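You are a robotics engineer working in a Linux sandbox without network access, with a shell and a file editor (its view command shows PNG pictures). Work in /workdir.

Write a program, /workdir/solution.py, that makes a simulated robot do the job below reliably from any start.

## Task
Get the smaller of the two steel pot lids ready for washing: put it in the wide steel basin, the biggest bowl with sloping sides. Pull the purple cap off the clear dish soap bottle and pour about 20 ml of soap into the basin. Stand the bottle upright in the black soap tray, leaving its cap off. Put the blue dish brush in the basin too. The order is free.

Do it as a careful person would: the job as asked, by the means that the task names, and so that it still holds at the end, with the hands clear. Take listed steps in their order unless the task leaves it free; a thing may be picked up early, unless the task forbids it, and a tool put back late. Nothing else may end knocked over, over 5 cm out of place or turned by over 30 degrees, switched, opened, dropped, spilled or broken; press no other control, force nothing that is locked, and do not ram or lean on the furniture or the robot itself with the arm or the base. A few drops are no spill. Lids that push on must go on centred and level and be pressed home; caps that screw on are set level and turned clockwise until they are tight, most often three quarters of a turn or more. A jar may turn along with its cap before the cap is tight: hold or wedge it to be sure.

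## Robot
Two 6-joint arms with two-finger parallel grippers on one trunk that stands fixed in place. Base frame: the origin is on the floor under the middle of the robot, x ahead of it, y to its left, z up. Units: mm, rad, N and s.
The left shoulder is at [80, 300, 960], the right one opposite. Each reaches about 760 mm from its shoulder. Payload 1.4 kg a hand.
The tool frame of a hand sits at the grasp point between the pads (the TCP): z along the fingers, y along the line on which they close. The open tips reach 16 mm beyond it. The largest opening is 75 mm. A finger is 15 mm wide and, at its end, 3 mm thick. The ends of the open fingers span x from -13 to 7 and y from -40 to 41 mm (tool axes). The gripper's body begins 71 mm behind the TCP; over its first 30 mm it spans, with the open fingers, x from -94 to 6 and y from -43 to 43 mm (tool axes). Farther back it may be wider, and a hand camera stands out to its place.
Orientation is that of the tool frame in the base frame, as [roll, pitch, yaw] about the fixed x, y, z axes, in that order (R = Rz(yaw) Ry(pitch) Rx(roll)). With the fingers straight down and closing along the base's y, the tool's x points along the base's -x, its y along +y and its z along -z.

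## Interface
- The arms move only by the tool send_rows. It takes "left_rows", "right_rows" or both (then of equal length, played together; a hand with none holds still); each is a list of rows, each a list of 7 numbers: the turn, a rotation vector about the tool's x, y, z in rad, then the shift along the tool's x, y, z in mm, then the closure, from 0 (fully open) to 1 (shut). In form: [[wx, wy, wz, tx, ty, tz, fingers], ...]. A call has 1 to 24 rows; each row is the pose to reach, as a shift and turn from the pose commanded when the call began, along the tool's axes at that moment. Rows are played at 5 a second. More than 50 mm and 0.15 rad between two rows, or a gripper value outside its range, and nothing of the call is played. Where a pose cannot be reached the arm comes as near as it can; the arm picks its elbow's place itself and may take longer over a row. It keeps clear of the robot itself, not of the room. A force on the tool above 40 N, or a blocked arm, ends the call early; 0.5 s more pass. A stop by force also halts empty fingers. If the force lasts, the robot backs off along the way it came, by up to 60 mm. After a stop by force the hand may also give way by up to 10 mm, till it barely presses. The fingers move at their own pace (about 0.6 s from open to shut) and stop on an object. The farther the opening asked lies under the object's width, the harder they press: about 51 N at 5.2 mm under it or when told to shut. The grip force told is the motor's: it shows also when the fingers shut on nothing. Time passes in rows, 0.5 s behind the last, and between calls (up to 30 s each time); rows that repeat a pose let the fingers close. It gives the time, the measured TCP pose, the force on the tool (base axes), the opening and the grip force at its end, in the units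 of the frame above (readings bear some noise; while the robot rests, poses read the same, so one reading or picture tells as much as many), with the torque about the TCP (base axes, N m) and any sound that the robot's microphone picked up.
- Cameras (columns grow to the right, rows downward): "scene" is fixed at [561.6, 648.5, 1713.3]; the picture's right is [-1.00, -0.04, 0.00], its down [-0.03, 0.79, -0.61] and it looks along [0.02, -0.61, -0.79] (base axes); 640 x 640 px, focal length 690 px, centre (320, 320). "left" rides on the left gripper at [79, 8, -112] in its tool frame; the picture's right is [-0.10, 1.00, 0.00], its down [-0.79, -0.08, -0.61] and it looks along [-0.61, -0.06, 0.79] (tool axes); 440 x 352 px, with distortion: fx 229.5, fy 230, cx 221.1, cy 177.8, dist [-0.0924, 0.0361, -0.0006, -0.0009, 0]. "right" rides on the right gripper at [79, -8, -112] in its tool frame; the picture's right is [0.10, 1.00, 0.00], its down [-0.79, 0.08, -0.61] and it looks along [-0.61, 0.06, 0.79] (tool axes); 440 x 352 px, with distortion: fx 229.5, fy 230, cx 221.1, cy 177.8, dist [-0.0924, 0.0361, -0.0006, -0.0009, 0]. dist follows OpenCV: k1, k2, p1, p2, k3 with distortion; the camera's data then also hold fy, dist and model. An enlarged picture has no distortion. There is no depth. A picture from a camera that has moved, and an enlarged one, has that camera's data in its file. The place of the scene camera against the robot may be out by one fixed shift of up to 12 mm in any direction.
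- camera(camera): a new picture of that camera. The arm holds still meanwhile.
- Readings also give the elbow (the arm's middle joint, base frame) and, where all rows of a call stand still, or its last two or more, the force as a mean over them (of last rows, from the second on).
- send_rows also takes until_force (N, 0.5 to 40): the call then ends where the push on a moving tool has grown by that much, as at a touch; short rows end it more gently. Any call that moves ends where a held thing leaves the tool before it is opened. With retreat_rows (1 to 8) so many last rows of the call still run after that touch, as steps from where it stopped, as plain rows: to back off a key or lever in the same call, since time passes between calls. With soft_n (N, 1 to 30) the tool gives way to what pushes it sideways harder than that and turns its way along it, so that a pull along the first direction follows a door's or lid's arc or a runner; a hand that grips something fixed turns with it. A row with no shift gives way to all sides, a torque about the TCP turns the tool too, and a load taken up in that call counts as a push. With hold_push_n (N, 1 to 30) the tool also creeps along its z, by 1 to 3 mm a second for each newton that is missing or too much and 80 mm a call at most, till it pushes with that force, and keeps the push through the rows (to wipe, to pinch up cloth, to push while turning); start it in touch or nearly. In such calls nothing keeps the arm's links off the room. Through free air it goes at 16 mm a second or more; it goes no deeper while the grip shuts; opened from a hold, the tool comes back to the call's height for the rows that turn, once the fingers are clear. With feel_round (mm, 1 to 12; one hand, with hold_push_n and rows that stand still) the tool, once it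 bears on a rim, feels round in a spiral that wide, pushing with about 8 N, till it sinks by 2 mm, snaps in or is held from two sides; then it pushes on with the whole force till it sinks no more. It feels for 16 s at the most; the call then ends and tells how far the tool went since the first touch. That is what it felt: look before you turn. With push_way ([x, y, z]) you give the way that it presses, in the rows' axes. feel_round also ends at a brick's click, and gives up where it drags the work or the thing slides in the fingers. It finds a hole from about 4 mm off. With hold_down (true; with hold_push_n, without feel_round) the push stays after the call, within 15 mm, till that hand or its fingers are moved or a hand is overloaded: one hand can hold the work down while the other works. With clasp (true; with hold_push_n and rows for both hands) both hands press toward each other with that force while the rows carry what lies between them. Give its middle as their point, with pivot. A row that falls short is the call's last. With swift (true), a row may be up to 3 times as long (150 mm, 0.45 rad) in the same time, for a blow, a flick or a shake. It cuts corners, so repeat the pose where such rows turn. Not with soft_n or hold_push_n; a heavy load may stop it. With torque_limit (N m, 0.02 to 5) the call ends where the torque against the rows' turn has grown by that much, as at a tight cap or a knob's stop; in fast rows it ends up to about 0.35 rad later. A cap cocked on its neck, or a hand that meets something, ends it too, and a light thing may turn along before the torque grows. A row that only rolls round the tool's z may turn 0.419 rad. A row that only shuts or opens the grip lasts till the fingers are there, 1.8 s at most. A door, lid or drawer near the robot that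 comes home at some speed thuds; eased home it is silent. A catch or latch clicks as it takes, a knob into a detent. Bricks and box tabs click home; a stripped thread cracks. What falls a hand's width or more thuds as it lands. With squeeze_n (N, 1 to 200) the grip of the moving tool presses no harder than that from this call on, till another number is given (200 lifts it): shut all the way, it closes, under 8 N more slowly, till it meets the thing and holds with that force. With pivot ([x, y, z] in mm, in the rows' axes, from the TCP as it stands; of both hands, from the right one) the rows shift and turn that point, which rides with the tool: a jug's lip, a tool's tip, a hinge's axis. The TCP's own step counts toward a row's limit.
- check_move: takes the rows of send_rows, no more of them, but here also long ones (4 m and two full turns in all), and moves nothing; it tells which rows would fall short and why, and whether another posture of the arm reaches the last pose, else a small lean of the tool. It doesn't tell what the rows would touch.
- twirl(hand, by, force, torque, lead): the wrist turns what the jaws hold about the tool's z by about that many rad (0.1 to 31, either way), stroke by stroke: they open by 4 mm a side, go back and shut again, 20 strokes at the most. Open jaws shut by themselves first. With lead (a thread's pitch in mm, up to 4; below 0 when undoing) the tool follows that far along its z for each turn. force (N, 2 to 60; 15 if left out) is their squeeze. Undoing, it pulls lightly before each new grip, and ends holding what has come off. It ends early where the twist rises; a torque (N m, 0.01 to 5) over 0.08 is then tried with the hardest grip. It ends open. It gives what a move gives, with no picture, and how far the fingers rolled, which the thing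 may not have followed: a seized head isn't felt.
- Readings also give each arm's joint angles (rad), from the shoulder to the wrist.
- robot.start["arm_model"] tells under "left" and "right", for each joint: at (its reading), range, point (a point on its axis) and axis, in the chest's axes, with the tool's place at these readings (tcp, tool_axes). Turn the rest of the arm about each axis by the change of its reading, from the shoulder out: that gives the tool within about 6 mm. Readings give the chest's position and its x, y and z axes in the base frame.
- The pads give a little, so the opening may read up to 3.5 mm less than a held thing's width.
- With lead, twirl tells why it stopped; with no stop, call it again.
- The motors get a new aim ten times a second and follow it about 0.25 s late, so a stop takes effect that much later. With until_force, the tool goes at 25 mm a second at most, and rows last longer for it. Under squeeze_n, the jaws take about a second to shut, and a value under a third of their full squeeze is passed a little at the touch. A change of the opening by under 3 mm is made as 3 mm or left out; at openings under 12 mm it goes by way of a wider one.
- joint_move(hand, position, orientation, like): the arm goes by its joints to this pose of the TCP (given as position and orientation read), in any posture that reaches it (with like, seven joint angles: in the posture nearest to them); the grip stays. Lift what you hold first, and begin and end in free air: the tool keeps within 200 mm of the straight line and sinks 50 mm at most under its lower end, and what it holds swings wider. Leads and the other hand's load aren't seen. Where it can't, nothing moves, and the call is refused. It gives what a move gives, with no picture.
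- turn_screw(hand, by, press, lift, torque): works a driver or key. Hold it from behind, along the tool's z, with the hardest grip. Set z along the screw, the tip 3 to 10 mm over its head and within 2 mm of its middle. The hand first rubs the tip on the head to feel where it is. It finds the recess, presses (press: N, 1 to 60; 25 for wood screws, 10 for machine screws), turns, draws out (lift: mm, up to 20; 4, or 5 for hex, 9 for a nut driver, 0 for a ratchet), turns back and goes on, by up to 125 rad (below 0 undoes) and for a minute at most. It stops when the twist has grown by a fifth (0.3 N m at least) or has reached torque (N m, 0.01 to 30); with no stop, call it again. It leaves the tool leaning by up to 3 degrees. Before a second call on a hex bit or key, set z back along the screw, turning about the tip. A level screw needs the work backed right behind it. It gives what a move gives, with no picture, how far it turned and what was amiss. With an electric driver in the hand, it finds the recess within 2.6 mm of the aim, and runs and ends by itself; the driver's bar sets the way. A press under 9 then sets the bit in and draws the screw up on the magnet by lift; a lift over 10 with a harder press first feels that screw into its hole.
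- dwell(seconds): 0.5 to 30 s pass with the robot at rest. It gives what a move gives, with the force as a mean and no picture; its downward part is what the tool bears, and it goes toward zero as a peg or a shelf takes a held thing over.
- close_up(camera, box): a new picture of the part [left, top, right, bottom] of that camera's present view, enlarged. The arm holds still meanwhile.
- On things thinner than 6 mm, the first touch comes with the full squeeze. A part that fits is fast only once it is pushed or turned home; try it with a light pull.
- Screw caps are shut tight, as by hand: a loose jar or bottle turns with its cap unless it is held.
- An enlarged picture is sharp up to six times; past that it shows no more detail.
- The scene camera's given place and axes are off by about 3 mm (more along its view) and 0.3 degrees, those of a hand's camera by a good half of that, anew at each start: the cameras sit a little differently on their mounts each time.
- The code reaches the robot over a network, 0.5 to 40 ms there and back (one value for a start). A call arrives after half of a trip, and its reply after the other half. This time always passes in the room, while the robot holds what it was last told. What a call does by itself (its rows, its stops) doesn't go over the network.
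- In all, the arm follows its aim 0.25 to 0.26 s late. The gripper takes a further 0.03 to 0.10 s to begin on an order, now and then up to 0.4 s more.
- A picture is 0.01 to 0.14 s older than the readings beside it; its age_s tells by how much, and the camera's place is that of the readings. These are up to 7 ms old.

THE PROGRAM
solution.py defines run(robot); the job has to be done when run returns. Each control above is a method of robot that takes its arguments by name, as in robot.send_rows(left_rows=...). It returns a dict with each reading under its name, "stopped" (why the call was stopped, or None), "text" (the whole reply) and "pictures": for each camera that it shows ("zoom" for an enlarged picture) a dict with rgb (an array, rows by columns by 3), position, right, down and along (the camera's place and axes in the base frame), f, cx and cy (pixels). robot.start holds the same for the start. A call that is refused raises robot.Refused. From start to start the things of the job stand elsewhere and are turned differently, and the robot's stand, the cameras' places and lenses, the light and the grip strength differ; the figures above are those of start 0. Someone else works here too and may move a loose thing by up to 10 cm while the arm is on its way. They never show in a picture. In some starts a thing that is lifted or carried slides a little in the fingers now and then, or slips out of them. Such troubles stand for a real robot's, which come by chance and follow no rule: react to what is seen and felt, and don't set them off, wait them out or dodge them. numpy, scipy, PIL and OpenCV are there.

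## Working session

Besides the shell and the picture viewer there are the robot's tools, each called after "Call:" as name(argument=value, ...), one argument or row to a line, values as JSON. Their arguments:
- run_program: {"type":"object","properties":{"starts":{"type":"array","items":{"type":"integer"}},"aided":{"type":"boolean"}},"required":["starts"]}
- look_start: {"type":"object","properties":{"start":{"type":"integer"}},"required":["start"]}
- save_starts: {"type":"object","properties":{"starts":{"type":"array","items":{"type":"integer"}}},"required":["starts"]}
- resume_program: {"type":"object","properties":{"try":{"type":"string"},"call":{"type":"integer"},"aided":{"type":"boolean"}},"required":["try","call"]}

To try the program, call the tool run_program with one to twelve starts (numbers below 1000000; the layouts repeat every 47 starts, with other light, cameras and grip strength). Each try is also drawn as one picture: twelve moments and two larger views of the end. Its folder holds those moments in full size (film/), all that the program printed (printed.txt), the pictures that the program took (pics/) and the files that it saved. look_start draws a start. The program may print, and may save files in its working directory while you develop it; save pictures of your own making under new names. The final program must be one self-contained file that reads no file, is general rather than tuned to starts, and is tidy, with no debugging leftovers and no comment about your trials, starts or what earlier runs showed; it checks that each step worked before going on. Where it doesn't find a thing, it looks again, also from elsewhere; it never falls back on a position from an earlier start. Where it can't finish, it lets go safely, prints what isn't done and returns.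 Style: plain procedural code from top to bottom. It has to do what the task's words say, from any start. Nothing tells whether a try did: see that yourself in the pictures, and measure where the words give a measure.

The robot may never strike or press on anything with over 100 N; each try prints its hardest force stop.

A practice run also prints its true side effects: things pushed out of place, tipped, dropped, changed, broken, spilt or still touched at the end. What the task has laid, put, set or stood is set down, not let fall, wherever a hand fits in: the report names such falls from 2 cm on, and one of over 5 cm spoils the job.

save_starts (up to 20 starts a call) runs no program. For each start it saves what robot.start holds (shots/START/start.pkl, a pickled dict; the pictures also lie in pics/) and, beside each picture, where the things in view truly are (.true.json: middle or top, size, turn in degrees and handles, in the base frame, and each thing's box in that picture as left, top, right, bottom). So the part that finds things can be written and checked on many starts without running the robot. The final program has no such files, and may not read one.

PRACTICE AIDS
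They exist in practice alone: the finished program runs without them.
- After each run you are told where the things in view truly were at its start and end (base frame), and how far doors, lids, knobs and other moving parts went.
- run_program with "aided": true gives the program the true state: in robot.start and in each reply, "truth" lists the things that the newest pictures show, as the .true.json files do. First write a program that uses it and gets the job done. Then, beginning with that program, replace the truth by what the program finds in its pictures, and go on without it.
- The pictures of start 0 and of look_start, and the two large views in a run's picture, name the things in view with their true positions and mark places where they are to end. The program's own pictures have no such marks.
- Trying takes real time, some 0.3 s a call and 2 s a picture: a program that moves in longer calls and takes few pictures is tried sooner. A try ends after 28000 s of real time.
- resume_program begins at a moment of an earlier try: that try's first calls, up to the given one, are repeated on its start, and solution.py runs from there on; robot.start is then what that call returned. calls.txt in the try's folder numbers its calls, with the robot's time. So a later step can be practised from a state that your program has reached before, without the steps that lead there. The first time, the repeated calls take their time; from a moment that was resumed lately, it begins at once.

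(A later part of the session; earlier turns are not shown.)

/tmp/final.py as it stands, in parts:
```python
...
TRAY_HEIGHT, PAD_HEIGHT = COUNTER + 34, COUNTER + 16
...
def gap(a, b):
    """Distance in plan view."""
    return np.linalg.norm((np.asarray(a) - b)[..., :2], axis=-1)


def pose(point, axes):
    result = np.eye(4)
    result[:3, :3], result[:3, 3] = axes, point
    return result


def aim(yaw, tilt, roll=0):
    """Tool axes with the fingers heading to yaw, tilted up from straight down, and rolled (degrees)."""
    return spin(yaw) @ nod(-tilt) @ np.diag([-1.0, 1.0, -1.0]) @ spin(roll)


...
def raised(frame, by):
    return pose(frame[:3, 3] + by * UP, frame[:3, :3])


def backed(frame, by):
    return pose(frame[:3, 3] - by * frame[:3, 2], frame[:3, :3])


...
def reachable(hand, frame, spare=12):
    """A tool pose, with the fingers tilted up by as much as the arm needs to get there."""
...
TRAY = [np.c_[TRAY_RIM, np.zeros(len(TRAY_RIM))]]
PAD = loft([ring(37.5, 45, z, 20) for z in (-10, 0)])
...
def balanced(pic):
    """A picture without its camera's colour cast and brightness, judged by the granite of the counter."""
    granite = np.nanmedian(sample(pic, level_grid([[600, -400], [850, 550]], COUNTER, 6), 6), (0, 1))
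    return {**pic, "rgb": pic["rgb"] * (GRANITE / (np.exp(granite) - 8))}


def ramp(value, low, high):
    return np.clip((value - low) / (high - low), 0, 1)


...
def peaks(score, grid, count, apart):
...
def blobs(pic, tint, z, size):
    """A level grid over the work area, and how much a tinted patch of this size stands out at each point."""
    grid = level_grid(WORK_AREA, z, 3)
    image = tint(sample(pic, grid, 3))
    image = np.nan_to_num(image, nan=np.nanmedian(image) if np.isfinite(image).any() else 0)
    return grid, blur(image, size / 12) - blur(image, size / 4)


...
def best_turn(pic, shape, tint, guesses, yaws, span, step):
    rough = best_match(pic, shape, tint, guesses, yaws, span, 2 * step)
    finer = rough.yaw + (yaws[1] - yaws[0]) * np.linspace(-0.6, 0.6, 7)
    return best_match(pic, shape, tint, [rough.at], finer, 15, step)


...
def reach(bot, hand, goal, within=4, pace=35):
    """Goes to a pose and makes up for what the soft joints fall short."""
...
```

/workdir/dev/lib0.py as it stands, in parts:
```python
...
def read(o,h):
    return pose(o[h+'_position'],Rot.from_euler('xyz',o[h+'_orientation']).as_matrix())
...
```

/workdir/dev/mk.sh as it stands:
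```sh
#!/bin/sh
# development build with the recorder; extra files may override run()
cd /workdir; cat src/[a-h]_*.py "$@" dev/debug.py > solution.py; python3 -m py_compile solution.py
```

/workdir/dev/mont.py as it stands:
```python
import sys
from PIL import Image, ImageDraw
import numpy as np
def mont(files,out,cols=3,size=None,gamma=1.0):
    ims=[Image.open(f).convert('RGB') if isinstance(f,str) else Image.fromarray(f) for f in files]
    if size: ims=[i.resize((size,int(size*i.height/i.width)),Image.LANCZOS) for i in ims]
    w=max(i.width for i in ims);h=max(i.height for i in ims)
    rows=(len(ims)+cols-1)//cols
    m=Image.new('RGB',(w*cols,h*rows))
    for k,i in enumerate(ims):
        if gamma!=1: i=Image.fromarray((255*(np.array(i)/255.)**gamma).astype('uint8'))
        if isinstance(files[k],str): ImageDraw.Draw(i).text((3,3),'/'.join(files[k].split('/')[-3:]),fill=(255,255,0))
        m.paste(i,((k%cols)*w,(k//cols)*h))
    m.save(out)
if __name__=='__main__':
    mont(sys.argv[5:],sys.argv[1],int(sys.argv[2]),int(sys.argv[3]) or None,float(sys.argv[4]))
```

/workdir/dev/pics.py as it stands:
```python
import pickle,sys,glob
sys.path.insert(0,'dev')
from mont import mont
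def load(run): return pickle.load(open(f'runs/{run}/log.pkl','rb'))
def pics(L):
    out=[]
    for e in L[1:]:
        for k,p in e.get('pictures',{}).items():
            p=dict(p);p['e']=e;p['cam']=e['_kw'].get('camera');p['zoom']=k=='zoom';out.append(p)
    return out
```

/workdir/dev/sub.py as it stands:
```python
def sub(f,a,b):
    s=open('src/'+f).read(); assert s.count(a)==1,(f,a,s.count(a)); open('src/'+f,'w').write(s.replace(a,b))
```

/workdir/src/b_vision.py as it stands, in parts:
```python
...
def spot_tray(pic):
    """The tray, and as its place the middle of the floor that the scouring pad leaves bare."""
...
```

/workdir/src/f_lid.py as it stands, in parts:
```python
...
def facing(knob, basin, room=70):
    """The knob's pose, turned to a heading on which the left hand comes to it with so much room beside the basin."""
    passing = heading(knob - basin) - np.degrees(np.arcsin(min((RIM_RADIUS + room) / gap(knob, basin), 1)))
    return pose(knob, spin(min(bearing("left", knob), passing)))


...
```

View /workdir/view/a.png

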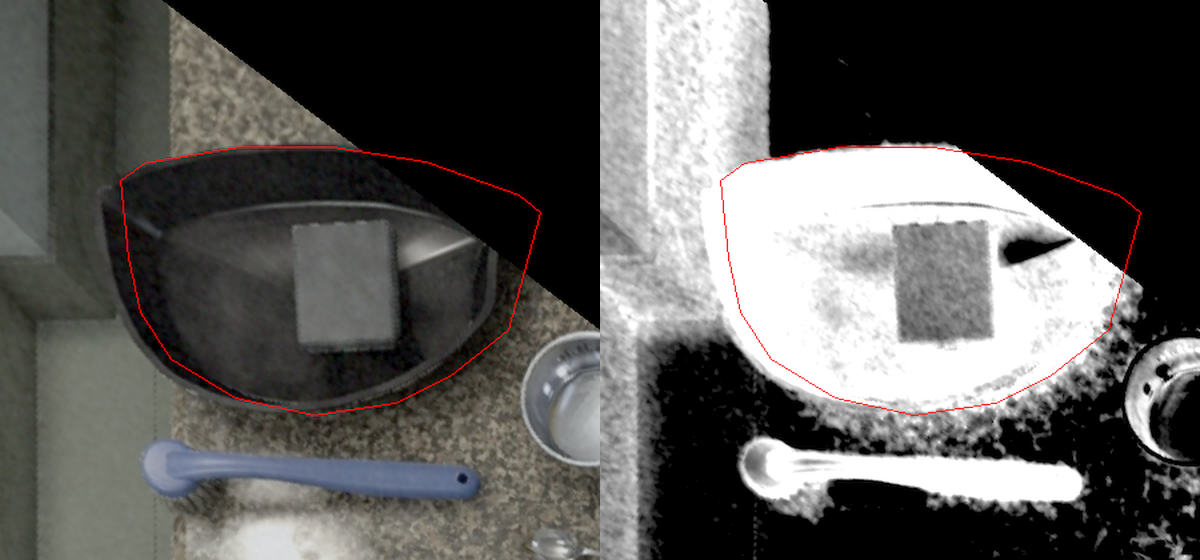

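```bash
cd /workdir && cat > dev/ev4.py <<'E'
import sys,glob,pickle,json;sys.path.insert(0,'dev')
import numpy as np
from multiprocessing import Pool
from pics import *
for f in ('a_head','b_vision'): exec(open(f'src/{f}.py').read())
cv2.setNumThreads(1)
def dark2(c): return 1-ramp(c.mean(-1),3.3,4.1)
def mix(c): return 1-ramp(c.mean(-1)+1.0*(c[...,0]-c[...,2]),3.4,4.25)
def mix2(c): return 1-ramp(c.mean(-1)+2.0*(c[...,0]-c[...,2]),3.3,4.4)
T=[black,dark2,mix,mix2]
def one(s):
    if isinstance(s,int):
        p=pickle.load(open(f'shots/{s}/start.pkl','rb'))['pictures']['scene']
        t=json.load(open(f'shots/{s}/pics/000_scene.true.json'));t=t if isinstance(t,list) else t['things']
    else:
        L=load(s); P=[p for p in pics(L) if p['cam']=='scene' and 'stand_bottle' in p['e']['_from']]
        p=P[0]; t=p['e']['truth']; p={k:(np.array(v) if isinstance(v,list) else v) for k,v in p.items() if k!='e'}
    t={x['name']:x.get('centre') for x in t}
    if 'soap tray' not in t: return s,None
    pic=balanced(p)
    grid, score = blobs(pic, black, PAD_HEIGHT, 200)
    pad = best_turn(pic, PAD, light, [at for at, _ in peaks(score, grid, 4, 120)], np.arange(-90, 90, 15), 120, 1.5)
    out=[]
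    for tint in T:
        tray = best_turn(pic, TRAY, tint, [np.r_[pad.at[:2], TRAY_HEIGHT]], np.arange(-180, 180, 10), 80, 1.1)
        d=(tray.at-pad.at)[:2]-[-21,10]
        out.append([*d,tray.yaw,tray.fit,pad.fit,gap(pad.at,np.add(t['soap tray'],[21,-10,0]))])
    return s,out
S=sorted(int(d[6:]) for d in glob.glob('shots/*'))+[d[5:] for k in ('049','060','061') for d in sorted(glob.glob(f'runs/{k}*'))]
with Pool(2) as P: R=[r for r in P.map(one,S) if r[1]]
pickle.dump(R,open('/tmp/ev4.pkl','wb'))
A=np.array([o for s,o in R]); ok=A[:,0,5]<25
print(len(A),ok.sum())
for i,t in enumerate(T):
    a=A[ok,i]; e=np.hypot(*(a[:,:2]-np.median(a[:,:2],0)).T)
    print(t.__name__,'median d',np.median(a[:,:2],0).round(1),'err p50/90/max',np.percentile(e,[50,90,100]).round(1),'n>10',(e>10).sum(),'yaw max',abs(a[:,2]).max(),'fit min/p5/p50',np.percentile(a[:,3],[0,5,50]).round(2))
    print('    ',[(R[j][0],A[j,i,:4].round(2).tolist()) for j in np.where(ok)[0][e>10]])
print([(R[j][0],A[j,0,3:].round(2).tolist()) for j in np.where(~ok)[0]])
E
time python3 dev/ev4.py
```

```text
125 121
black median d [-2.1  4.6] err p50/90/max [ 3.4  9.  20.1] n>10 7 yaw max 10.0 fit min/p5/p50 [0.34 0.39 0.65]
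     [(3, [6.86, -1.22, -4.0, 0.52]), (48, [8.95, -1.97, -10.0, 0.36]), (100, [7.1, 10.32, 0.0, 0.5]), ('049_start100', [7.7, 10.07, 0.0, 0.55]), ('060_start113', [7.11, 10.8, 0.0, 0.57]), ('061_start129', [5.34, -2.21, -2.0, 0.53]), ('061_start139', [17.99, 3.27, 4.0, 0.34])]
dark2 median d [-1.5  3.8] err p50/90/max [ 3.3 11.2 85. ] n>10 19 yaw max 170.0 fit min/p5/p50 [0.28 0.36 0.58]
     [(3, [8.55, -1.1, -4.0, 0.39]), (13, [-10.01, 9.52, -2.0, 0.62]), (14, [47.96, -65.33, -100.0, 0.36]), (27, [-11.75, 7.6, -2.0, 0.58]), (46, [9.1, -2.55, -10.0, 0.35]), (48, [11.04, -2.38, -12.0, 0.29]), (100, [34.62, 8.57, -154.0, 0.28]), (202, [-11.46, 7.51, 0.0, 0.47]), (224, [9.06, -1.9, -10.0, 0.38]), (227, [10.69, -11.65, 0.0, 0.32]), (229, [-13.54, 7.84, -4.0, 0.58]), (233, [31.82, 10.71, 4.0, 0.42]), (237, [6.98, -2.89, -6.0, 0.37]), ('049_start100', [7.72, 10.08, 0.0, 0.52]), ('049_start104', [8.19, -2.1, -4.0, 0.5]), ('060_start113', [7.87, 10.65, 0.0, 0.51]), ('060_start115', [8.72, -1.12, -10.0, 0.39]), ('060_start123', [31.08, 1.44, -170.0, 0.33]), ('061_start129', [6.56, -2.9, -2.0, 0.48])]
mix median d [-1.9  4.1] err p50/90/max [ 3.3  9.8 85.8] n>10 12 yaw max 174.0 fit min/p5/p50 [0.28 0.35 0.62]
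     [(3, [8.1, -0.98, -4.0, 0.45]), (14, [48.03, -65.67, -100.0, 0.39]), (27, [-11.3, 7.78, -2.0, 0.63]), (46, [8.93, -2.38, -10.0, 0.38]), (48, [11.41, -1.82, -12.0, 0.32]), (100, [33.52, 8.54, -154.0, 0.28]), (227, [11.76, -11.45, 0.0, 0.35]), ('049_start100', [7.67, 9.95, 0.0, 0.54]), ('049_start104', [8.15, -2.18, -4.0, 0.49]), ('060_start113', [7.65, 10.51, 0.0, 0.54]), ('060_start123', [-8.79, -3.28, 10.0, 0.29]), ('061_start129', [6.55, -2.48, -2.0, 0.51])]
mix2 median d [-2.1  4.5] err p50/90/max [ 3.6  9.3 21.1] n>10 9 yaw max 10.0 fit min/p5/p50 [0.33 0.41 0.65]
     [(3, [8.14, -1.54, -4.0, 0.5]), (48, [9.39, -2.12, -10.0, 0.36]), (100, [-12.13, 11.18, -4.0, 0.49]), (237, [6.22, -3.08, -6.0, 0.46]), ('049_start100', [7.78, 10.53, 0.0, 0.55]), ('049_start104', [8.14, -2.29, -4.0, 0.52]), ('060_start113', [7.3, 10.87, 0.0, 0.57]), ('061_start129', [6.04, -2.31, -2.0, 0.57]), ('061_start139', [18.97, 3.06, 4.0, 0.35])]
[(22, [0.59, 0.57, 29.34]), (206, [0.7, 0.81, 25.87]), (221, [0.55, 0.58, 207.24]), (234, [0.48, 0.56, 166.65])]
real	6m40.194s
user	12m50.777s
sys	0m12.706s
```

```bash
cd /workdir && cat dev/sub.py && grep -n "def home_in" -A22 src/d_find.py && grep -n "def spot_tray" -A14 src/b_vision.py && grep -n "def take_lid" -A14 src/f_lid.py
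```

```text
def sub(f,a,b):
    s=open('src/'+f).read(); assert s.count(a)==1,(f,a,s.count(a)); open('src/'+f,'w').write(s.replace(a,b))
82:def home_in(bot, hand, name, thing, grip, backs):
83-    """Comes up to a thing by stages, and looks at each until it keeps its place. grip is the tool's pose in its frame.
84-
85-    After each mishap the hand looks from higher up.
86-    """
87-    axes = thing[:3, :3]
88-    for back in backs:
89-        for _ in range(4):
90-            vantage = raised(backed(thing @ grip, back), bot.mishaps * back / 10)
91-            reach(bot, hand, reachable(hand, vantage, 3), 3 + back / 15, 12 + back / 5)
92-            before, thing = thing, sight(bot, hand, name, pose(thing[:3, 3], axes), 18 + back / 2)
93-            if np.linalg.norm((thing - before)[:3, 3]) < 5 + back / 6:
94-                break
95-    return thing
96-
97-
98-def check_basin(bot, basin):
99-    """Makes sure, with a hand over it, that the basin still stands where it was found."""
100-    grid = level_grid([basin[:2] - 120, basin[:2] + 120], RIM_HEIGHT, 2)
101-    at, fit = peaks(roundness(picture(bot, "scene"), grid, [RIM_RADIUS - 2, RIM_RADIUS]), grid, 1, 0)[0]
102-    dbg("check basin", at - basin, fit)
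103-    return at if fit > 0.45 else basin
261:def spot_tray(pic):
262-    """The tray, and as its place the middle of the floor that the scouring pad leaves bare."""
263-    grid, score = blobs(pic, black, PAD_HEIGHT, 200)
264-    pad = best_turn(pic, PAD, light, [at for at, _ in peaks(score, grid, 4, 120)], np.arange(-90, 90, 15), 120, 1.5)
265-    tray = best_turn(pic, TRAY, black, [np.r_[pad.at[:2], TRAY_HEIGHT]], np.arange(-180, 180, 10), 80, 1.1)
266-    floor, taken = footprint(0.77 * TRAY[0], tray), footprint(PAD[0], pad)
267-    spots = level_grid([tray.at[:2] - 100, tray.at[:2] + 100], COUNTER + 3, 2).reshape(-1, 3)
268-    room = [min(cv2.pointPolygonTest(floor, at, True), -cv2.pointPolygonTest(taken, at, True))
269-            for at in spots[:, :2].tolist()]
270-    fit = np.sqrt(max(tray.fit, 0) * max(pad.fit, 0)) if gap(pad.at, tray.at) < 90 else 0
271-    return SimpleNamespace(at=spots[np.argmax(room)], yaw=tray.yaw, fit=fit)
51:def take_lid(bot, basin):
52-    """Grips the lid by its knob with the left hand, and lifts it."""
53-    for _ in range(4):
54-        open_to(bot, "left", 75)
55-        seen = find(bot, "lid")
56-        knob = home_in(bot, "left", "lid", facing(seen.at, basin), pose(np.zeros(3), aim(0, 45)), (160,))
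57-        knob = facing(knob[:3, 3], basin)
58-        if slack("left", knob @ holding(np.zeros(3), aim(0, FLATTEST - 4), KNOB_IN_HAND)) > 12:
59-            break
60-        drag_lid(bot, facing(knob[:3, 3], basin, 105))
61-    else:
62-        raise Trouble("the lid does not come nearer")
63-    tilt = min(max(tilt_of(reachable("left", knob @ holding(np.zeros(3), aim(0, 45), KNOB_IN_HAND))) + 3,
64-                   tilt_of(reachable("left", lid_in_basin(basin) @ pose(np.zeros(3), aim(0, 47)))) + 6), FLATTEST)
65-    grip = holding(np.zeros(3), aim(0, tilt), KNOB_IN_HAND)
```

```bash
cd /workdir && python3 - <<'E'
import sys; sys.path.insert(0,'dev')
from sub import sub
sub('d_find.py','''    After each mishap the hand looks from higher up.
''','''    After each mishap the hand looks from farther off.
''')
sub('d_find.py','''            vantage = raised(backed(thing @ grip, back), bot.mishaps * back / 10)
            reach(bot, hand, reachable(hand, vantage, 3), 3 + back / 15, 12 + back / 5)
''','''            vantage = backed(thing @ grip, back)
            vantage[:2, 3] -= bot.mishaps * back / 10 * vantage[:2, 2]
            reach(bot, hand, reachable(hand, vantage, 3), 3 + back / 15, 12 + back / 5)
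            if bot.now[hand + "_joint angles"][3] < 1.1:  # at the end of a nearly straight arm the hand sways a while
                bot.now = bot.robot.dwell(seconds=2)
''')
sub('b_vision.py','''    """The tray, and as its place the middle of the floor that the scouring pad leaves bare."""''',
'''    """The tray, and as its place the middle of the floor that the scouring pad leaves bare, rather on its near side."""''')
sub('b_vision.py','''    room = [min(cv2.pointPolygonTest(floor, at, True), -cv2.pointPolygonTest(taken, at, True))
''','''    room = [min(cv2.pointPolygonTest(floor, at, True), -cv2.pointPolygonTest(taken, at, True)) + 15 * (at[0] < pad.at[0])
''')
sub('f_lid.py','''facing(seen.at, basin), pose(np.zeros(3), aim(0, 45)), (160,))''','''facing(seen.at, basin), pose([-35, 0, -25], aim(0, 45)), (160,))''')
E
awk 'length>120{print FILENAME": "FNR": "length}' src/*.py | head; grep -n "" src/b_vision.py | sed -n 261,272p
```

```text
src/b_vision.py: 268: 121
src/c_motion.py: 38: 132
261:def spot_tray(pic):
262:    """The tray, and as its place the middle of the floor that the scouring pad leaves bare, rather on its near side."""
263:    grid, score = blobs(pic, black, PAD_HEIGHT, 200)
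264:    pad = best_turn(pic, PAD, light, [at for at, _ in peaks(score, grid, 4, 120)], np.arange(-90, 90, 15), 120, 1.5)
265:    tray = best_turn(pic, TRAY, black, [np.r_[pad.at[:2], TRAY_HEIGHT]], np.arange(-180, 180, 10), 80, 1.1)
266:    floor, taken = footprint(0.77 * TRAY[0], tray), footprint(PAD[0], pad)
267:    spots = level_grid([tray.at[:2] - 100, tray.at[:2] + 100], COUNTER + 3, 2).reshape(-1, 3)
268:    room = [min(cv2.pointPolygonTest(floor, at, True), -cv2.pointPolygonTest(taken, at, True)) + 15 * (at[0] < pad.at[0])
269:            for at in spots[:, :2].tolist()]
270:    fit = np.sqrt(max(tray.fit, 0) * max(pad.fit, 0)) if gap(pad.at, tray.at) < 90 else 0
271:    return SimpleNamespace(at=spots[np.argmax(room)], yaw=tray.yaw, fit=fit)
```

```bash
cd /workdir && python3 - <<'E'
import sys; sys.path.insert(0,'dev')
from sub import sub
sub('b_vision.py','''-cv2.pointPolygonTest(taken, at, True)) + 15 * (at[0] < pad.at[0])
            for at in spots[:, :2].tolist()]
''','''-cv2.pointPolygonTest(taken, at, True))
            + 15 * (at[0] < pad.at[0]) for at in spots[:, :2].tolist()]
''')
E
cat > /tmp/v.py <<'E'
import sys; sys.path.insert(0,'dev')
from pics import *
import numpy as np, cv2
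for f in ('a_head','b_vision'): exec(open(f'src/{f}.py').read())
L=load('061_start139')
P=[p for p in pics(L) if p['cam']=='scene' and 'stand_bottle' in p['e']['_from']]
print(spot_tray(balanced({k:(np.array(v) if isinstance(v,list) else v) for k,v in P[0].items()})))
import json
for s in (22,206,221,234,48):
    p=pickle.load(open(f'shots/{s}/start.pkl','rb'))['pictures']['scene']
    t=json.load(open(f'shots/{s}/pics/000_scene.true.json'));t=t if isinstance(t,list) else t['things']
    t={x['name']:x.get('centre') for x in t}
    r=spot_tray(balanced(p)); print(s,(r.at-t['soap tray']).round(),r.yaw,round(r.fit,2))
E
python3 /tmp/v.py; dev/mk.sh
```

```text
namespace(at=array([ 618.62690579, -288.43710002,  863.        ]), yaw=np.float64(4.0), fit=np.float64(0.4865143408315844))
22 [-53. -32. -14.] -2.0 0.58
206 [-64. -35. -14.] -2.0 0.75
221 [-15.   2. -14.] 0.0 0
234 [-54.  17. -14.] -6.000000000000001 0
48 [-63. -13. -14.] -10.0 0.53
```

Call:
run_program(
  starts=[137,139,140,141,142,143,144,145,146,147,148,149],
  aided=true,
)

```text
start 137: the program ran to its end; ended at 695 s after 442 calls; force stops 0; side effects: none; picture: runs/065_start137/film.png
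truly, at the start (base frame, mm): small steel lid middle [780.0, 374.0, 887.0], turned 159.0 degrees; steel basin middle [690.0, 110.0, 905.0], turned -180.0 degrees; dish soap bottle middle [720.0, -70.0, 942.0], turned -178.0 degrees; black soap tray top [670.0, -270.0, 863.0], turned 180.0 degrees; dish brush middle [670.0, -130.0, 880.0], turned -180.0 degrees; soap tray middle [675.0, -269.0, 877.0], turned 180.0 degrees; scouring pad middle [696.0, -279.0, 870.0]; bottle cap middle [720.0, -70.0, 1015.0], turned -178.0 degrees
truly, at the end (base frame, mm): small steel lid middle [687.0, 111.0, 895.0], turned 134.0 degrees; steel basin middle [690.0, 110.0, 905.0], turned 180.0 degrees; dish soap bottle middle [616.0, -279.0, 945.0], turned -150.0 degrees; black soap tray top [670.0, -270.0, 863.0], turned -180.0 degrees; dish brush middle [666.0, 155.0, 934.0], turned -17.0 degrees; soap tray middle [675.0, -269.0, 877.0], turned -180.0 degrees; bottle cap middle [635.0, 483.0, 872.0], turned -6.0 degrees; scouring pad middle [696.0, -279.0, 870.0]
truly, parts that move: top drawer slides from 0 (shut) to 515 (open) mm: -0 at the start, -0 to -0 on the way, -0 at the end; second drawer slides from 0 (shut) to 515 (open) mm: 0 at the start, 0 to 0 on the way, 0 at the end; kettle switch turns from 0 (shut) to 14 (open) degrees: 0 at the start, 0 to 0 on the way, 0 at the end; right low cupboard door turns from 0 (shut) to 108 (open) degrees: 0 at the start, 0 to 0 on the way, 0 at the end
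Mishap: the lid is not where it was
  [223] STOP stopped in row 9 (left hand): the arm was blocked (hand on something outside); the commanded pose is now the measured one
Mishap: stopped in row 9 (left hand): the arm was blocked (hand on something outside); the commanded pose is now the measured one

start 139: the program ran to its end; ended at 363 s after 224 calls; force stops 0; side effects: none; picture: runs/065_start139/film.png
truly, at the start (base frame, mm): small steel lid middle [693.0, 367.0, 887.0], turned -39.0 degrees; steel basin middle [690.0, 110.0, 905.0], turned -180.0 degrees; dish soap bottle middle [649.0, -64.0, 942.0], turned -12.0 degrees; black soap tray top [670.0, -270.0, 863.0], turned 180.0 degrees; dish brush middle [670.0, -130.0, 880.0], turned -180.0 degrees; soap tray middle [675.0, -269.0, 877.0], turned 180.0 degrees; scouring pad middle [696.0, -279.0, 870.0]; bottle cap middle [649.0, -64.0, 1015.0], turned -12.0 degrees
truly, at the end (base frame, mm): small steel lid middle [687.0, 111.0, 895.0], turned -63.0 degrees; steel basin middle [690.0, 110.0, 905.0], turned 180.0 degrees; dish soap bottle middle [613.0, -291.0, 945.0], turned 36.0 degrees; black soap tray top [670.0, -270.0, 863.0], turned 180.0 degrees; dish brush middle [664.0, 155.0, 934.0], turned -16.0 degrees; soap tray middle [675.0, -269.0, 877.0], turned 180.0 degrees; bottle cap middle [632.0, 484.0, 872.0], turned 171.0 degrees; scouring pad middle [696.0, -279.0, 870.0]
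truly, parts that move: top drawer slides from 0 (shut) to 515 (open) mm: -0 at the start, -0 to -0 on the way, -0 at the end; second drawer slides from 0 (shut) to 515 (open) mm: 0 at the start, 0 to 0 on the way, 0 at the end; right low cupboard door turns from 0 (shut) to 108 (open) degrees: 0 at the start, 0 to 0 on the way, 0 at the end

start 140: the program ran to its end; ended at 361 s after 226 calls; force stops 0; side effects: none; picture: runs/065_start140/film.png
truly, at the start (base frame, mm): small steel lid middle [659.0, 410.0, 887.0], turned 115.0 degrees; steel basin middle [640.0, 110.0, 905.0], turned -180.0 degrees; dish soap bottle middle [600.0, -70.0, 942.0], turned 180.0 degrees; black soap tray top [620.0, -270.0, 863.0], turned 180.0 degrees; dish brush middle [620.0, -130.0, 880.0], turned -180.0 degrees; soap tray middle [625.0, -269.0, 877.0], turned 180.0 degrees; scouring pad middle [646.0, -279.0, 870.0]; kitchen scale tare button middle [564.0, 675.0, 879.0], slid to -0.0 (shut 0.0, open 2.0); bottle cap middle [600.0, -70.0, 1015.0], turned 180.0 degrees; kitchen scale middle [650.0, 730.0, 869.0], turned -90.0 degrees; steel tumbler middle [810.0, -400.0, 911.0], turned 180.0 degrees; top drawer middle [779.0, -145.0, 724.0], slid to -0.0 (shut 0.0, open 515.0)
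truly, at the end (base frame, mm): small steel lid middle [641.0, 110.0, 895.0], turned 86.0 degrees; steel basin middle [643.0, 107.0, 905.0], turned -178.0 degrees; dish soap bottle middle [556.0, -282.0, 945.0], turned -148.0 degrees; black soap tray top [620.0, -270.0, 863.0], turned 180.0 degrees; dish brush middle [620.0, 150.0, 934.0], turned -18.0 degrees; soap tray middle [625.0, -269.0, 877.0], turned 180.0 degrees; bottle cap middle [573.0, 521.0, 872.0], turned -2.0 degrees; scouring pad middle [646.0, -279.0, 870.0]; kitchen scale tare button middle [564.0, 675.0, 879.0], slid to -0.0 (shut 0.0, open 2.0)
truly, parts that move: kitchen scale tare button slides from 0 (shut) to 2 (open) mm: -0 at the start, -0 to -0 on the way, -0 at the end; top drawer slides from 0 (shut) to 515 (open) mm: -0 at the start, -0 to -0 on the way, -0 at the end; second drawer slides from 0 (shut) to 515 (open) mm: 0 at the start, 0 to 0 on the way, 0 at the end; right low cupboard door turns from 0 (shut) to 108 (open) degrees: 0 at the start, 0 to 0 on the way, 0 at the end; kettle switch turns from 0 (shut) to 14 (open) degrees: 0 at the start, 0 to 0 on the way, 0 at the end

start 141: the program ran to its end; ended at 376 s after 222 calls; force stops 0; side effects: none; picture: runs/065_start141/film.png
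truly, at the start (base frame, mm): small steel lid middle [653.0, 311.0, 887.0], turned -163.0 degrees; steel basin middle [690.0, 60.0, 905.0], turned -180.0 degrees; dish soap bottle middle [650.0, -120.0, 942.0], turned 180.0 degrees; black soap tray top [670.0, -320.0, 863.0], turned 180.0 degrees; dish brush middle [670.0, -180.0, 880.0], turned -180.0 degrees; soap tray middle [675.0, -319.0, 877.0], turned 180.0 degrees; scouring pad middle [696.0, -329.0, 870.0]; bottle cap middle [650.0, -120.0, 1015.0], turned 180.0 degrees
truly, at the end (base frame, mm): small steel lid middle [693.0, 63.0, 895.0], turned 173.0 degrees; steel basin middle [694.0, 60.0, 905.0], turned 179.0 degrees; dish soap bottle middle [609.0, -323.0, 945.0], turned -148.0 degrees; black soap tray top [670.0, -320.0, 863.0], turned -180.0 degrees; dish brush middle [677.0, 95.0, 932.0], turned -24.0 degrees; bottle cap middle [639.0, 438.0, 872.0], turned -14.0 degrees; soap tray middle [675.0, -320.0, 877.0], turned -180.0 degrees; scouring pad middle [696.0, -329.0, 870.0]
truly, parts that move: top drawer slides from 0 (shut) to 515 (open) mm: -0 at the start, -0 to -0 on the way, -0 at the end; second drawer slides from 0 (shut) to 515 (open) mm: 0 at the start, 0 to 0 on the way, 0 at the end; right low cupboard door turns from 0 (shut) to 108 (open) degrees: 0 at the start, 0 to 0 on the way, 0 at the end

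start 142: the program ran to its end; ended at 327 s after 218 calls; force stops 0; side effects: none; picture: runs/065_start142/film.png
truly, at the start (base frame, mm): small steel lid middle [671.0, 386.0, 887.0], turned 141.0 degrees; steel basin middle [640.0, 60.0, 905.0], turned -180.0 degrees; dish soap bottle middle [599.0, -101.0, 942.0], turned 178.0 degrees; black soap tray top [620.0, -320.0, 863.0], turned 180.0 degrees; dish brush middle [620.0, -180.0, 880.0], turned -180.0 degrees; soap tray middle [625.0, -319.0, 877.0], turned 180.0 degrees; scouring pad middle [646.0, -329.0, 870.0]; bottle cap middle [599.0, -101.0, 1015.0], turned 178.0 degrees; kitchen scale middle [650.0, 680.0, 869.0], turned -90.0 degrees; top drawer middle [779.0, -195.0, 724.0], slid to -0.0 (shut 0.0, open 515.0); steel tumbler middle [810.0, -450.0, 911.0], turned 180.0 degrees; small steel bowl middle [840.0, -225.0, 880.0], turned -180.0 degrees
truly, at the end (base frame, mm): small steel lid middle [637.0, 64.0, 895.0], turned 109.0 degrees; steel basin middle [640.0, 62.0, 905.0], turned 180.0 degrees; dish soap bottle middle [574.0, -341.0, 945.0], turned -142.0 degrees; black soap tray top [620.0, -320.0, 863.0], turned -180.0 degrees; dish brush middle [620.0, 100.0, 933.0], turned -22.0 degrees; bottle cap middle [583.0, 259.0, 872.0], turned -23.0 degrees; soap tray middle [625.0, -320.0, 877.0], turned -180.0 degrees; scouring pad middle [646.0, -329.0, 870.0]
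truly, parts that move: top drawer slides from 0 (shut) to 515 (open) mm: -0 at the start, -0 to -0 on the way, -0 at the end; second drawer slides from 0 (shut) to 515 (open) mm: 0 at the start, 0 to 0 on the way, 0 at the end; right low cupboard door turns from 0 (shut) to 108 (open) degrees: 0 at the start, 0 to 0 on the way, 0 at the end; kettle switch turns from 0 (shut) to 14 (open) degrees: 0 at the start, 0 to 0 on the way, 0 at the end

start 143: the program ran to its end; ended at 411 s after 252 calls; force stops 0; side effects: none; picture: runs/065_start143/film.png
truly, at the start (base frame, mm): small steel lid middle [641.0, 351.0, 887.0], turned 178.0 degrees; steel basin middle [690.0, 110.0, 905.0], turned -180.0 degrees; dish soap bottle middle [650.0, -70.0, 942.0], turned -180.0 degrees; black soap tray top [670.0, -270.0, 863.0], turned 180.0 degrees; dish brush middle [670.0, -130.0, 880.0], turned -180.0 degrees; soap tray middle [675.0, -269.0, 877.0], turned 180.0 degrees; scouring pad middle [696.0, -279.0, 870.0]; kitchen scale tare button middle [614.0, 675.0, 879.0], slid to -0.0 (shut 0.0, open 2.0); bottle cap middle [650.0, -70.0, 1015.0], turned -180.0 degrees; kitchen scale middle [700.0, 730.0, 869.0], turned -90.0 degrees
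truly, at the end (base frame, mm): small steel lid middle [687.0, 114.0, 895.0], turned 156.0 degrees; steel basin middle [689.0, 110.0, 905.0], turned 179.0 degrees; dish soap bottle middle [622.0, -288.0, 945.0], turned -155.0 degrees; black soap tray top [670.0, -270.0, 863.0], turned -180.0 degrees; dish brush middle [663.0, 164.0, 936.0], turned -16.0 degrees; bottle cap middle [633.0, 483.0, 872.0], turned -16.0 degrees; soap tray middle [675.0, -269.0, 877.0], turned -180.0 degrees; scouring pad middle [696.0, -279.0, 870.0]
truly, parts that move: kitchen scale tare button slides from 0 (shut) to 2 (open) mm: -0 at the start, -0 to -0 on the way, -0 at the end; top drawer slides from 0 (shut) to 515 (open) mm: -0 at the start, -0 to -0 on the way, -0 at the end; second drawer slides from 0 (shut) to 515 (open) mm: 0 at the start, 0 to 0 on the way, 0 at the end; kettle switch turns from 0 (shut) to 14 (open) degrees: 0 at the start, 0 to 0 on the way, 0 at the end; right low cupboard door turns from 0 (shut) to 108 (open) degrees: 0 at the start, 0 to 0 on the way, 0 at the end

start 144: the program ran to its end; ended at 377 s after 243 calls; force stops 0; side effects: none; picture: runs/065_start144/film.png
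truly, at the start (base frame, mm): small steel lid middle [772.0, 392.0, 887.0], turned -166.0 degrees; steel basin middle [740.0, 110.0, 905.0], turned -180.0 degrees; dish soap bottle middle [700.0, -70.0, 942.0], turned 180.0 degrees; black soap tray top [720.0, -270.0, 863.0], turned 180.0 degrees; dish brush middle [720.0, -130.0, 880.0], turned -180.0 degrees; soap tray middle [725.0, -269.0, 877.0], turned 180.0 degrees; scouring pad middle [746.0, -279.0, 870.0]; bottle cap middle [700.0, -70.0, 1015.0], turned 180.0 degrees
truly, at the end (base frame, mm): small steel lid middle [740.0, 111.0, 895.0], turned 169.0 degrees; steel basin middle [743.0, 109.0, 905.0], turned 180.0 degrees; dish soap bottle middle [670.0, -298.0, 945.0], turned -151.0 degrees; black soap tray top [720.0, -270.0, 863.0], turned -180.0 degrees; dish brush middle [714.0, 156.0, 934.0], turned -12.0 degrees; bottle cap middle [674.0, 507.0, 872.0], turned -5.0 degrees; soap tray middle [725.0, -270.0, 877.0], turned -180.0 degrees; scouring pad middle [746.0, -279.0, 870.0]
truly, parts that move: top drawer slides from 0 (shut) to 515 (open) mm: -0 at the start, -0 to -0 on the way, -0 at the end; second drawer slides from 0 (shut) to 515 (open) mm: 0 at the start, 0 to 0 on the way, 0 at the end; right low cupboard door turns from 0 (shut) to 108 (open) degrees: 0 at the start, 0 to 0 on the way, 0 at the end; kettle switch turns from 0 (shut) to 14 (open) degrees: 0 at the start, 0 to 0 on the way, 0 at the end

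start 145: the program ran to its end; ended at 465 s after 300 calls; force stops 0; side effects: none; picture: runs/065_start145/film.png
truly, at the start (base frame, mm): small steel lid middle [723.0, 447.0, 887.0], turned 42.0 degrees; steel basin middle [740.0, 110.0, 905.0], turned -180.0 degrees; dish soap bottle middle [654.0, -61.0, 942.0], turned -174.0 degrees; black soap tray top [720.0, -270.0, 863.0], turned 180.0 degrees; dish brush middle [720.0, -130.0, 880.0], turned -180.0 degrees; soap tray middle [725.0, -269.0, 877.0], turned 180.0 degrees; scouring pad middle [746.0, -279.0, 870.0]; bottle cap middle [654.0, -61.0, 1015.0], turned -174.0 degrees
truly, at the end (base frame, mm): small steel lid middle [740.0, 107.0, 895.0], turned 5.0 degrees; steel basin middle [743.0, 109.0, 905.0], turned 179.0 degrees; dish soap bottle middle [670.0, -298.0, 945.0], turned -149.0 degrees; black soap tray top [720.0, -270.0, 863.0], turned -180.0 degrees; dish brush middle [712.0, 149.0, 932.0], turned -9.0 degrees; bottle cap middle [667.0, 285.0, 872.0], turned -24.0 degrees; soap tray middle [725.0, -269.0, 877.0], turned -180.0 degrees; scouring pad middle [746.0, -279.0, 870.0]
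truly, parts that move: top drawer slides from 0 (shut) to 515 (open) mm: -0 at the start, -0 to -0 on the way, -0 at the end; right low cupboard door turns from 0 (shut) to 108 (open) degrees: 0 at the start, 0 to 0 on the way, 0 at the end; kettle switch turns from 0 (shut) to 14 (open) degrees: 0 at the start, 0 to 0 on the way, 0 at the end; second drawer slides from 0 (shut) to 515 (open) mm: 0 at the start, 0 to 0 on the way, 0 at the end
  [148] STOP stopped in row 9 (left hand): the arm was blocked (hand on something outside); the commanded pose is now the measured one
Mishap: stopped in row 9 (left hand): the arm was blocked (hand on something outside); the commanded pose is now the measured one
  [175] STOP stopped in row 9 (left hand): the arm was blocked (hand on something outside); the commanded pose is now the measured one
Mishap: stopped in row 9 (left hand): the arm was blocked (hand on something outside); the commanded pose is now the measured one

start 146: the program ran to its end; ended at 385 s after 254 calls; force stops 0; side effects: none; picture: runs/065_start146/film.png
truly, at the start (base frame, mm): small steel lid middle [729.0, 377.0, 887.0], turned 17.0 degrees; steel basin middle [690.0, 110.0, 905.0], turned -180.0 degrees; dish soap bottle middle [650.0, -70.0, 942.0], turned 180.0 degrees; black soap tray top [670.0, -270.0, 863.0], turned 180.0 degrees; dish brush middle [670.0, -130.0, 880.0], turned -180.0 degrees; soap tray middle [675.0, -269.0, 877.0], turned 180.0 degrees; scouring pad middle [696.0, -279.0, 870.0]; bottle cap middle [650.0, -70.0, 1015.0], turned 180.0 degrees; kitchen scale tare button middle [614.0, 675.0, 879.0], slid to -0.0 (shut 0.0, open 2.0)
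truly, at the end (base frame, mm): small steel lid middle [697.0, 126.0, 895.0], turned 1.0 degrees; steel basin middle [701.0, 125.0, 905.0], turned -172.0 degrees; dish soap bottle middle [617.0, -279.0, 947.0], turned -149.0 degrees; black soap tray top [670.0, -270.0, 863.0], turned -180.0 degrees; dish brush middle [678.0, 156.0, 933.0], turned -13.0 degrees; soap tray middle [675.0, -270.0, 877.0], turned -180.0 degrees; bottle cap middle [627.0, 496.0, 872.0], turned -5.0 degrees; scouring pad middle [696.0, -279.0, 870.0]
truly, parts that move: kitchen scale tare button slides from 0 (shut) to 2 (open) mm: -0 at the start, -0 to -0 on the way, -0 at the end; top drawer slides from 0 (shut) to 515 (open) mm: -0 at the start, -0 to -0 on the way, -0 at the end; second drawer slides from 0 (shut) to 515 (open) mm: 0 at the start, 0 to 0 on the way, 0 at the end; kettle switch turns from 0 (shut) to 14 (open) degrees: 0 at the start, 0 to 0 on the way, 0 at the end; right low cupboard door turns from 0 (shut) to 108 (open) degrees: 0 at the start, 0 to 0 on the way, 0 at the end

start 147: the program ran to its end; ended at 435 s after 259 calls; force stops 0; side effects: none; picture: runs/065_start147/film.png
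truly, at the start (base frame, mm): small steel lid middle [628.0, 419.0, 887.0], turned -24.0 degrees; steel basin middle [640.0, 110.0, 905.0], turned -180.0 degrees; dish soap bottle middle [643.0, -64.0, 942.0], turned -8.0 degrees; black soap tray top [620.0, -270.0, 863.0], turned 180.0 degrees; dish brush middle [620.0, -130.0, 880.0], turned -180.0 degrees; soap tray middle [625.0, -269.0, 877.0], turned 180.0 degrees; scouring pad middle [646.0, -279.0, 870.0]; kitchen scale tare button middle [564.0, 675.0, 879.0], slid to -0.0 (shut 0.0, open 2.0); bottle cap middle [643.0, -64.0, 1015.0], turned -8.0 degrees; kitchen scale middle [650.0, 730.0, 869.0], turned -90.0 degrees; steel tumbler middle [810.0, -400.0, 911.0], turned 180.0 degrees; top drawer middle [779.0, -145.0, 724.0], slid to -0.0 (shut 0.0, open 515.0)
truly, at the end (base frame, mm): small steel lid middle [637.0, 108.0, 895.0], turned -50.0 degrees; steel basin middle [640.0, 110.0, 905.0], turned -180.0 degrees; dish soap bottle middle [570.0, -287.0, 945.0], turned 32.0 degrees; black soap tray top [620.0, -270.0, 863.0], turned -180.0 degrees; dish brush middle [616.0, 147.0, 933.0], turned -16.0 degrees; soap tray middle [625.0, -269.0, 877.0], turned -180.0 degrees; scouring pad middle [646.0, -279.0, 870.0]; bottle cap middle [569.0, 550.0, 872.0], turned 179.0 degrees
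truly, parts that move: kitchen scale tare button slides from 0 (shut) to 2 (open) mm: -0 at the start, -0 to -0 on the way, -0 at the end; top drawer slides from 0 (shut) to 515 (open) mm: -0 at the start, -0 to -0 on the way, -0 at the end; second drawer slides from 0 (shut) to 515 (open) mm: 0 at the start, 0 to 0 on the way, 0 at the end; kettle switch turns from 0 (shut) to 14 (open) degrees: 0 at the start, 0 to 0 on the way, 0 at the end

start 148: the program ran to its end; ended at 421 s after 256 calls; force stops 0; side effects: none; picture: runs/065_start148/film.png
truly, at the start (base frame, mm): small steel lid middle [723.0, 396.0, 887.0], turned -8.0 degrees; steel basin middle [690.0, 160.0, 905.0], turned -180.0 degrees; dish soap bottle middle [650.0, -20.0, 942.0], turned 180.0 degrees; black soap tray top [670.0, -220.0, 863.0], turned 180.0 degrees; dish brush middle [670.0, -80.0, 880.0], turned -180.0 degrees; soap tray middle [675.0, -219.0, 877.0], turned 180.0 degrees; scouring pad middle [696.0, -229.0, 870.0]; kitchen scale tare button middle [614.0, 725.0, 879.0], slid to -0.0 (shut 0.0, open 2.0); bottle cap middle [650.0, -20.0, 1015.0], turned 180.0 degrees
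truly, at the end (base frame, mm): small steel lid middle [686.0, 160.0, 895.0], turned -34.0 degrees; steel basin middle [690.0, 159.0, 905.0], turned 176.0 degrees; dish soap bottle middle [613.0, -233.0, 945.0], turned -151.0 degrees; black soap tray top [670.0, -220.0, 863.0], turned -180.0 degrees; dish brush middle [663.0, 202.0, 933.0], turned -14.0 degrees; bottle cap middle [628.0, 500.0, 872.0], turned -2.0 degrees; soap tray middle [675.0, -219.0, 877.0], turned -180.0 degrees; scouring pad middle [696.0, -229.0, 870.0]
truly, parts that move: kitchen scale tare button slides from 0 (shut) to 2 (open) mm: -0 at the start, -0 to -0 on the way, -0 at the end; top drawer slides from 0 (shut) to 515 (open) mm: -0 at the start, -0 to -0 on the way, -0 at the end; second drawer slides from 0 (shut) to 515 (open) mm: 0 at the start, 0 to 0 on the way, 0 at the end; right low cupboard door turns from 0 (shut) to 108 (open) degrees: 0 at the start, 0 to 0 on the way, 0 at the end

start 149: the program ran to its end; ended at 352 s after 216 calls; force stops 0; side effects: none; picture: runs/065_start149/film.png
truly, at the start (base frame, mm): small steel lid middle [697.0, 457.0, 887.0], turned -109.0 degrees; steel basin middle [690.0, 110.0, 905.0], turned -180.0 degrees; dish soap bottle middle [592.0, -63.0, 942.0], turned -171.0 degrees; black soap tray top [670.0, -270.0, 863.0], turned 180.0 degrees; dish brush middle [670.0, -130.0, 880.0], turned -180.0 degrees; soap tray middle [675.0, -269.0, 877.0], turned 180.0 degrees; scouring pad middle [696.0, -279.0, 870.0]; bottle cap middle [592.0, -63.0, 1015.0], turned -171.0 degrees; kitchen scale middle [700.0, 730.0, 869.0], turned -90.0 degrees
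truly, at the end (base frame, mm): small steel lid middle [688.0, 112.0, 895.0], turned -140.0 degrees; steel basin middle [690.0, 110.0, 905.0], turned 180.0 degrees; dish soap bottle middle [618.0, -278.0, 945.0], turned -148.0 degrees; black soap tray top [670.0, -270.0, 863.0], turned -180.0 degrees; dish brush middle [666.0, 153.0, 934.0], turned -17.0 degrees; bottle cap middle [627.0, 304.0, 872.0], turned -21.0 degrees; soap tray middle [675.0, -270.0, 877.0], turned -180.0 degrees; scouring pad middle [696.0, -279.0, 870.0]
truly, parts that move: top drawer slides from 0 (shut) to 515 (open) mm: -0 at the start, -0 to -0 on the way, -0 at the end; right low cupboard door turns from 0 (shut) to 108 (open) degrees: 0 at the start, 0 to 0 on the way, 0 at the end; kettle switch turns from 0 (shut) to 14 (open) degrees: 0 at the start, 0 to 0 on the way, 0 at the end; second drawer slides from 0 (shut) to 515 (open) mm: 0 at the start, 0 to 0 on the way, 0 at the end
```

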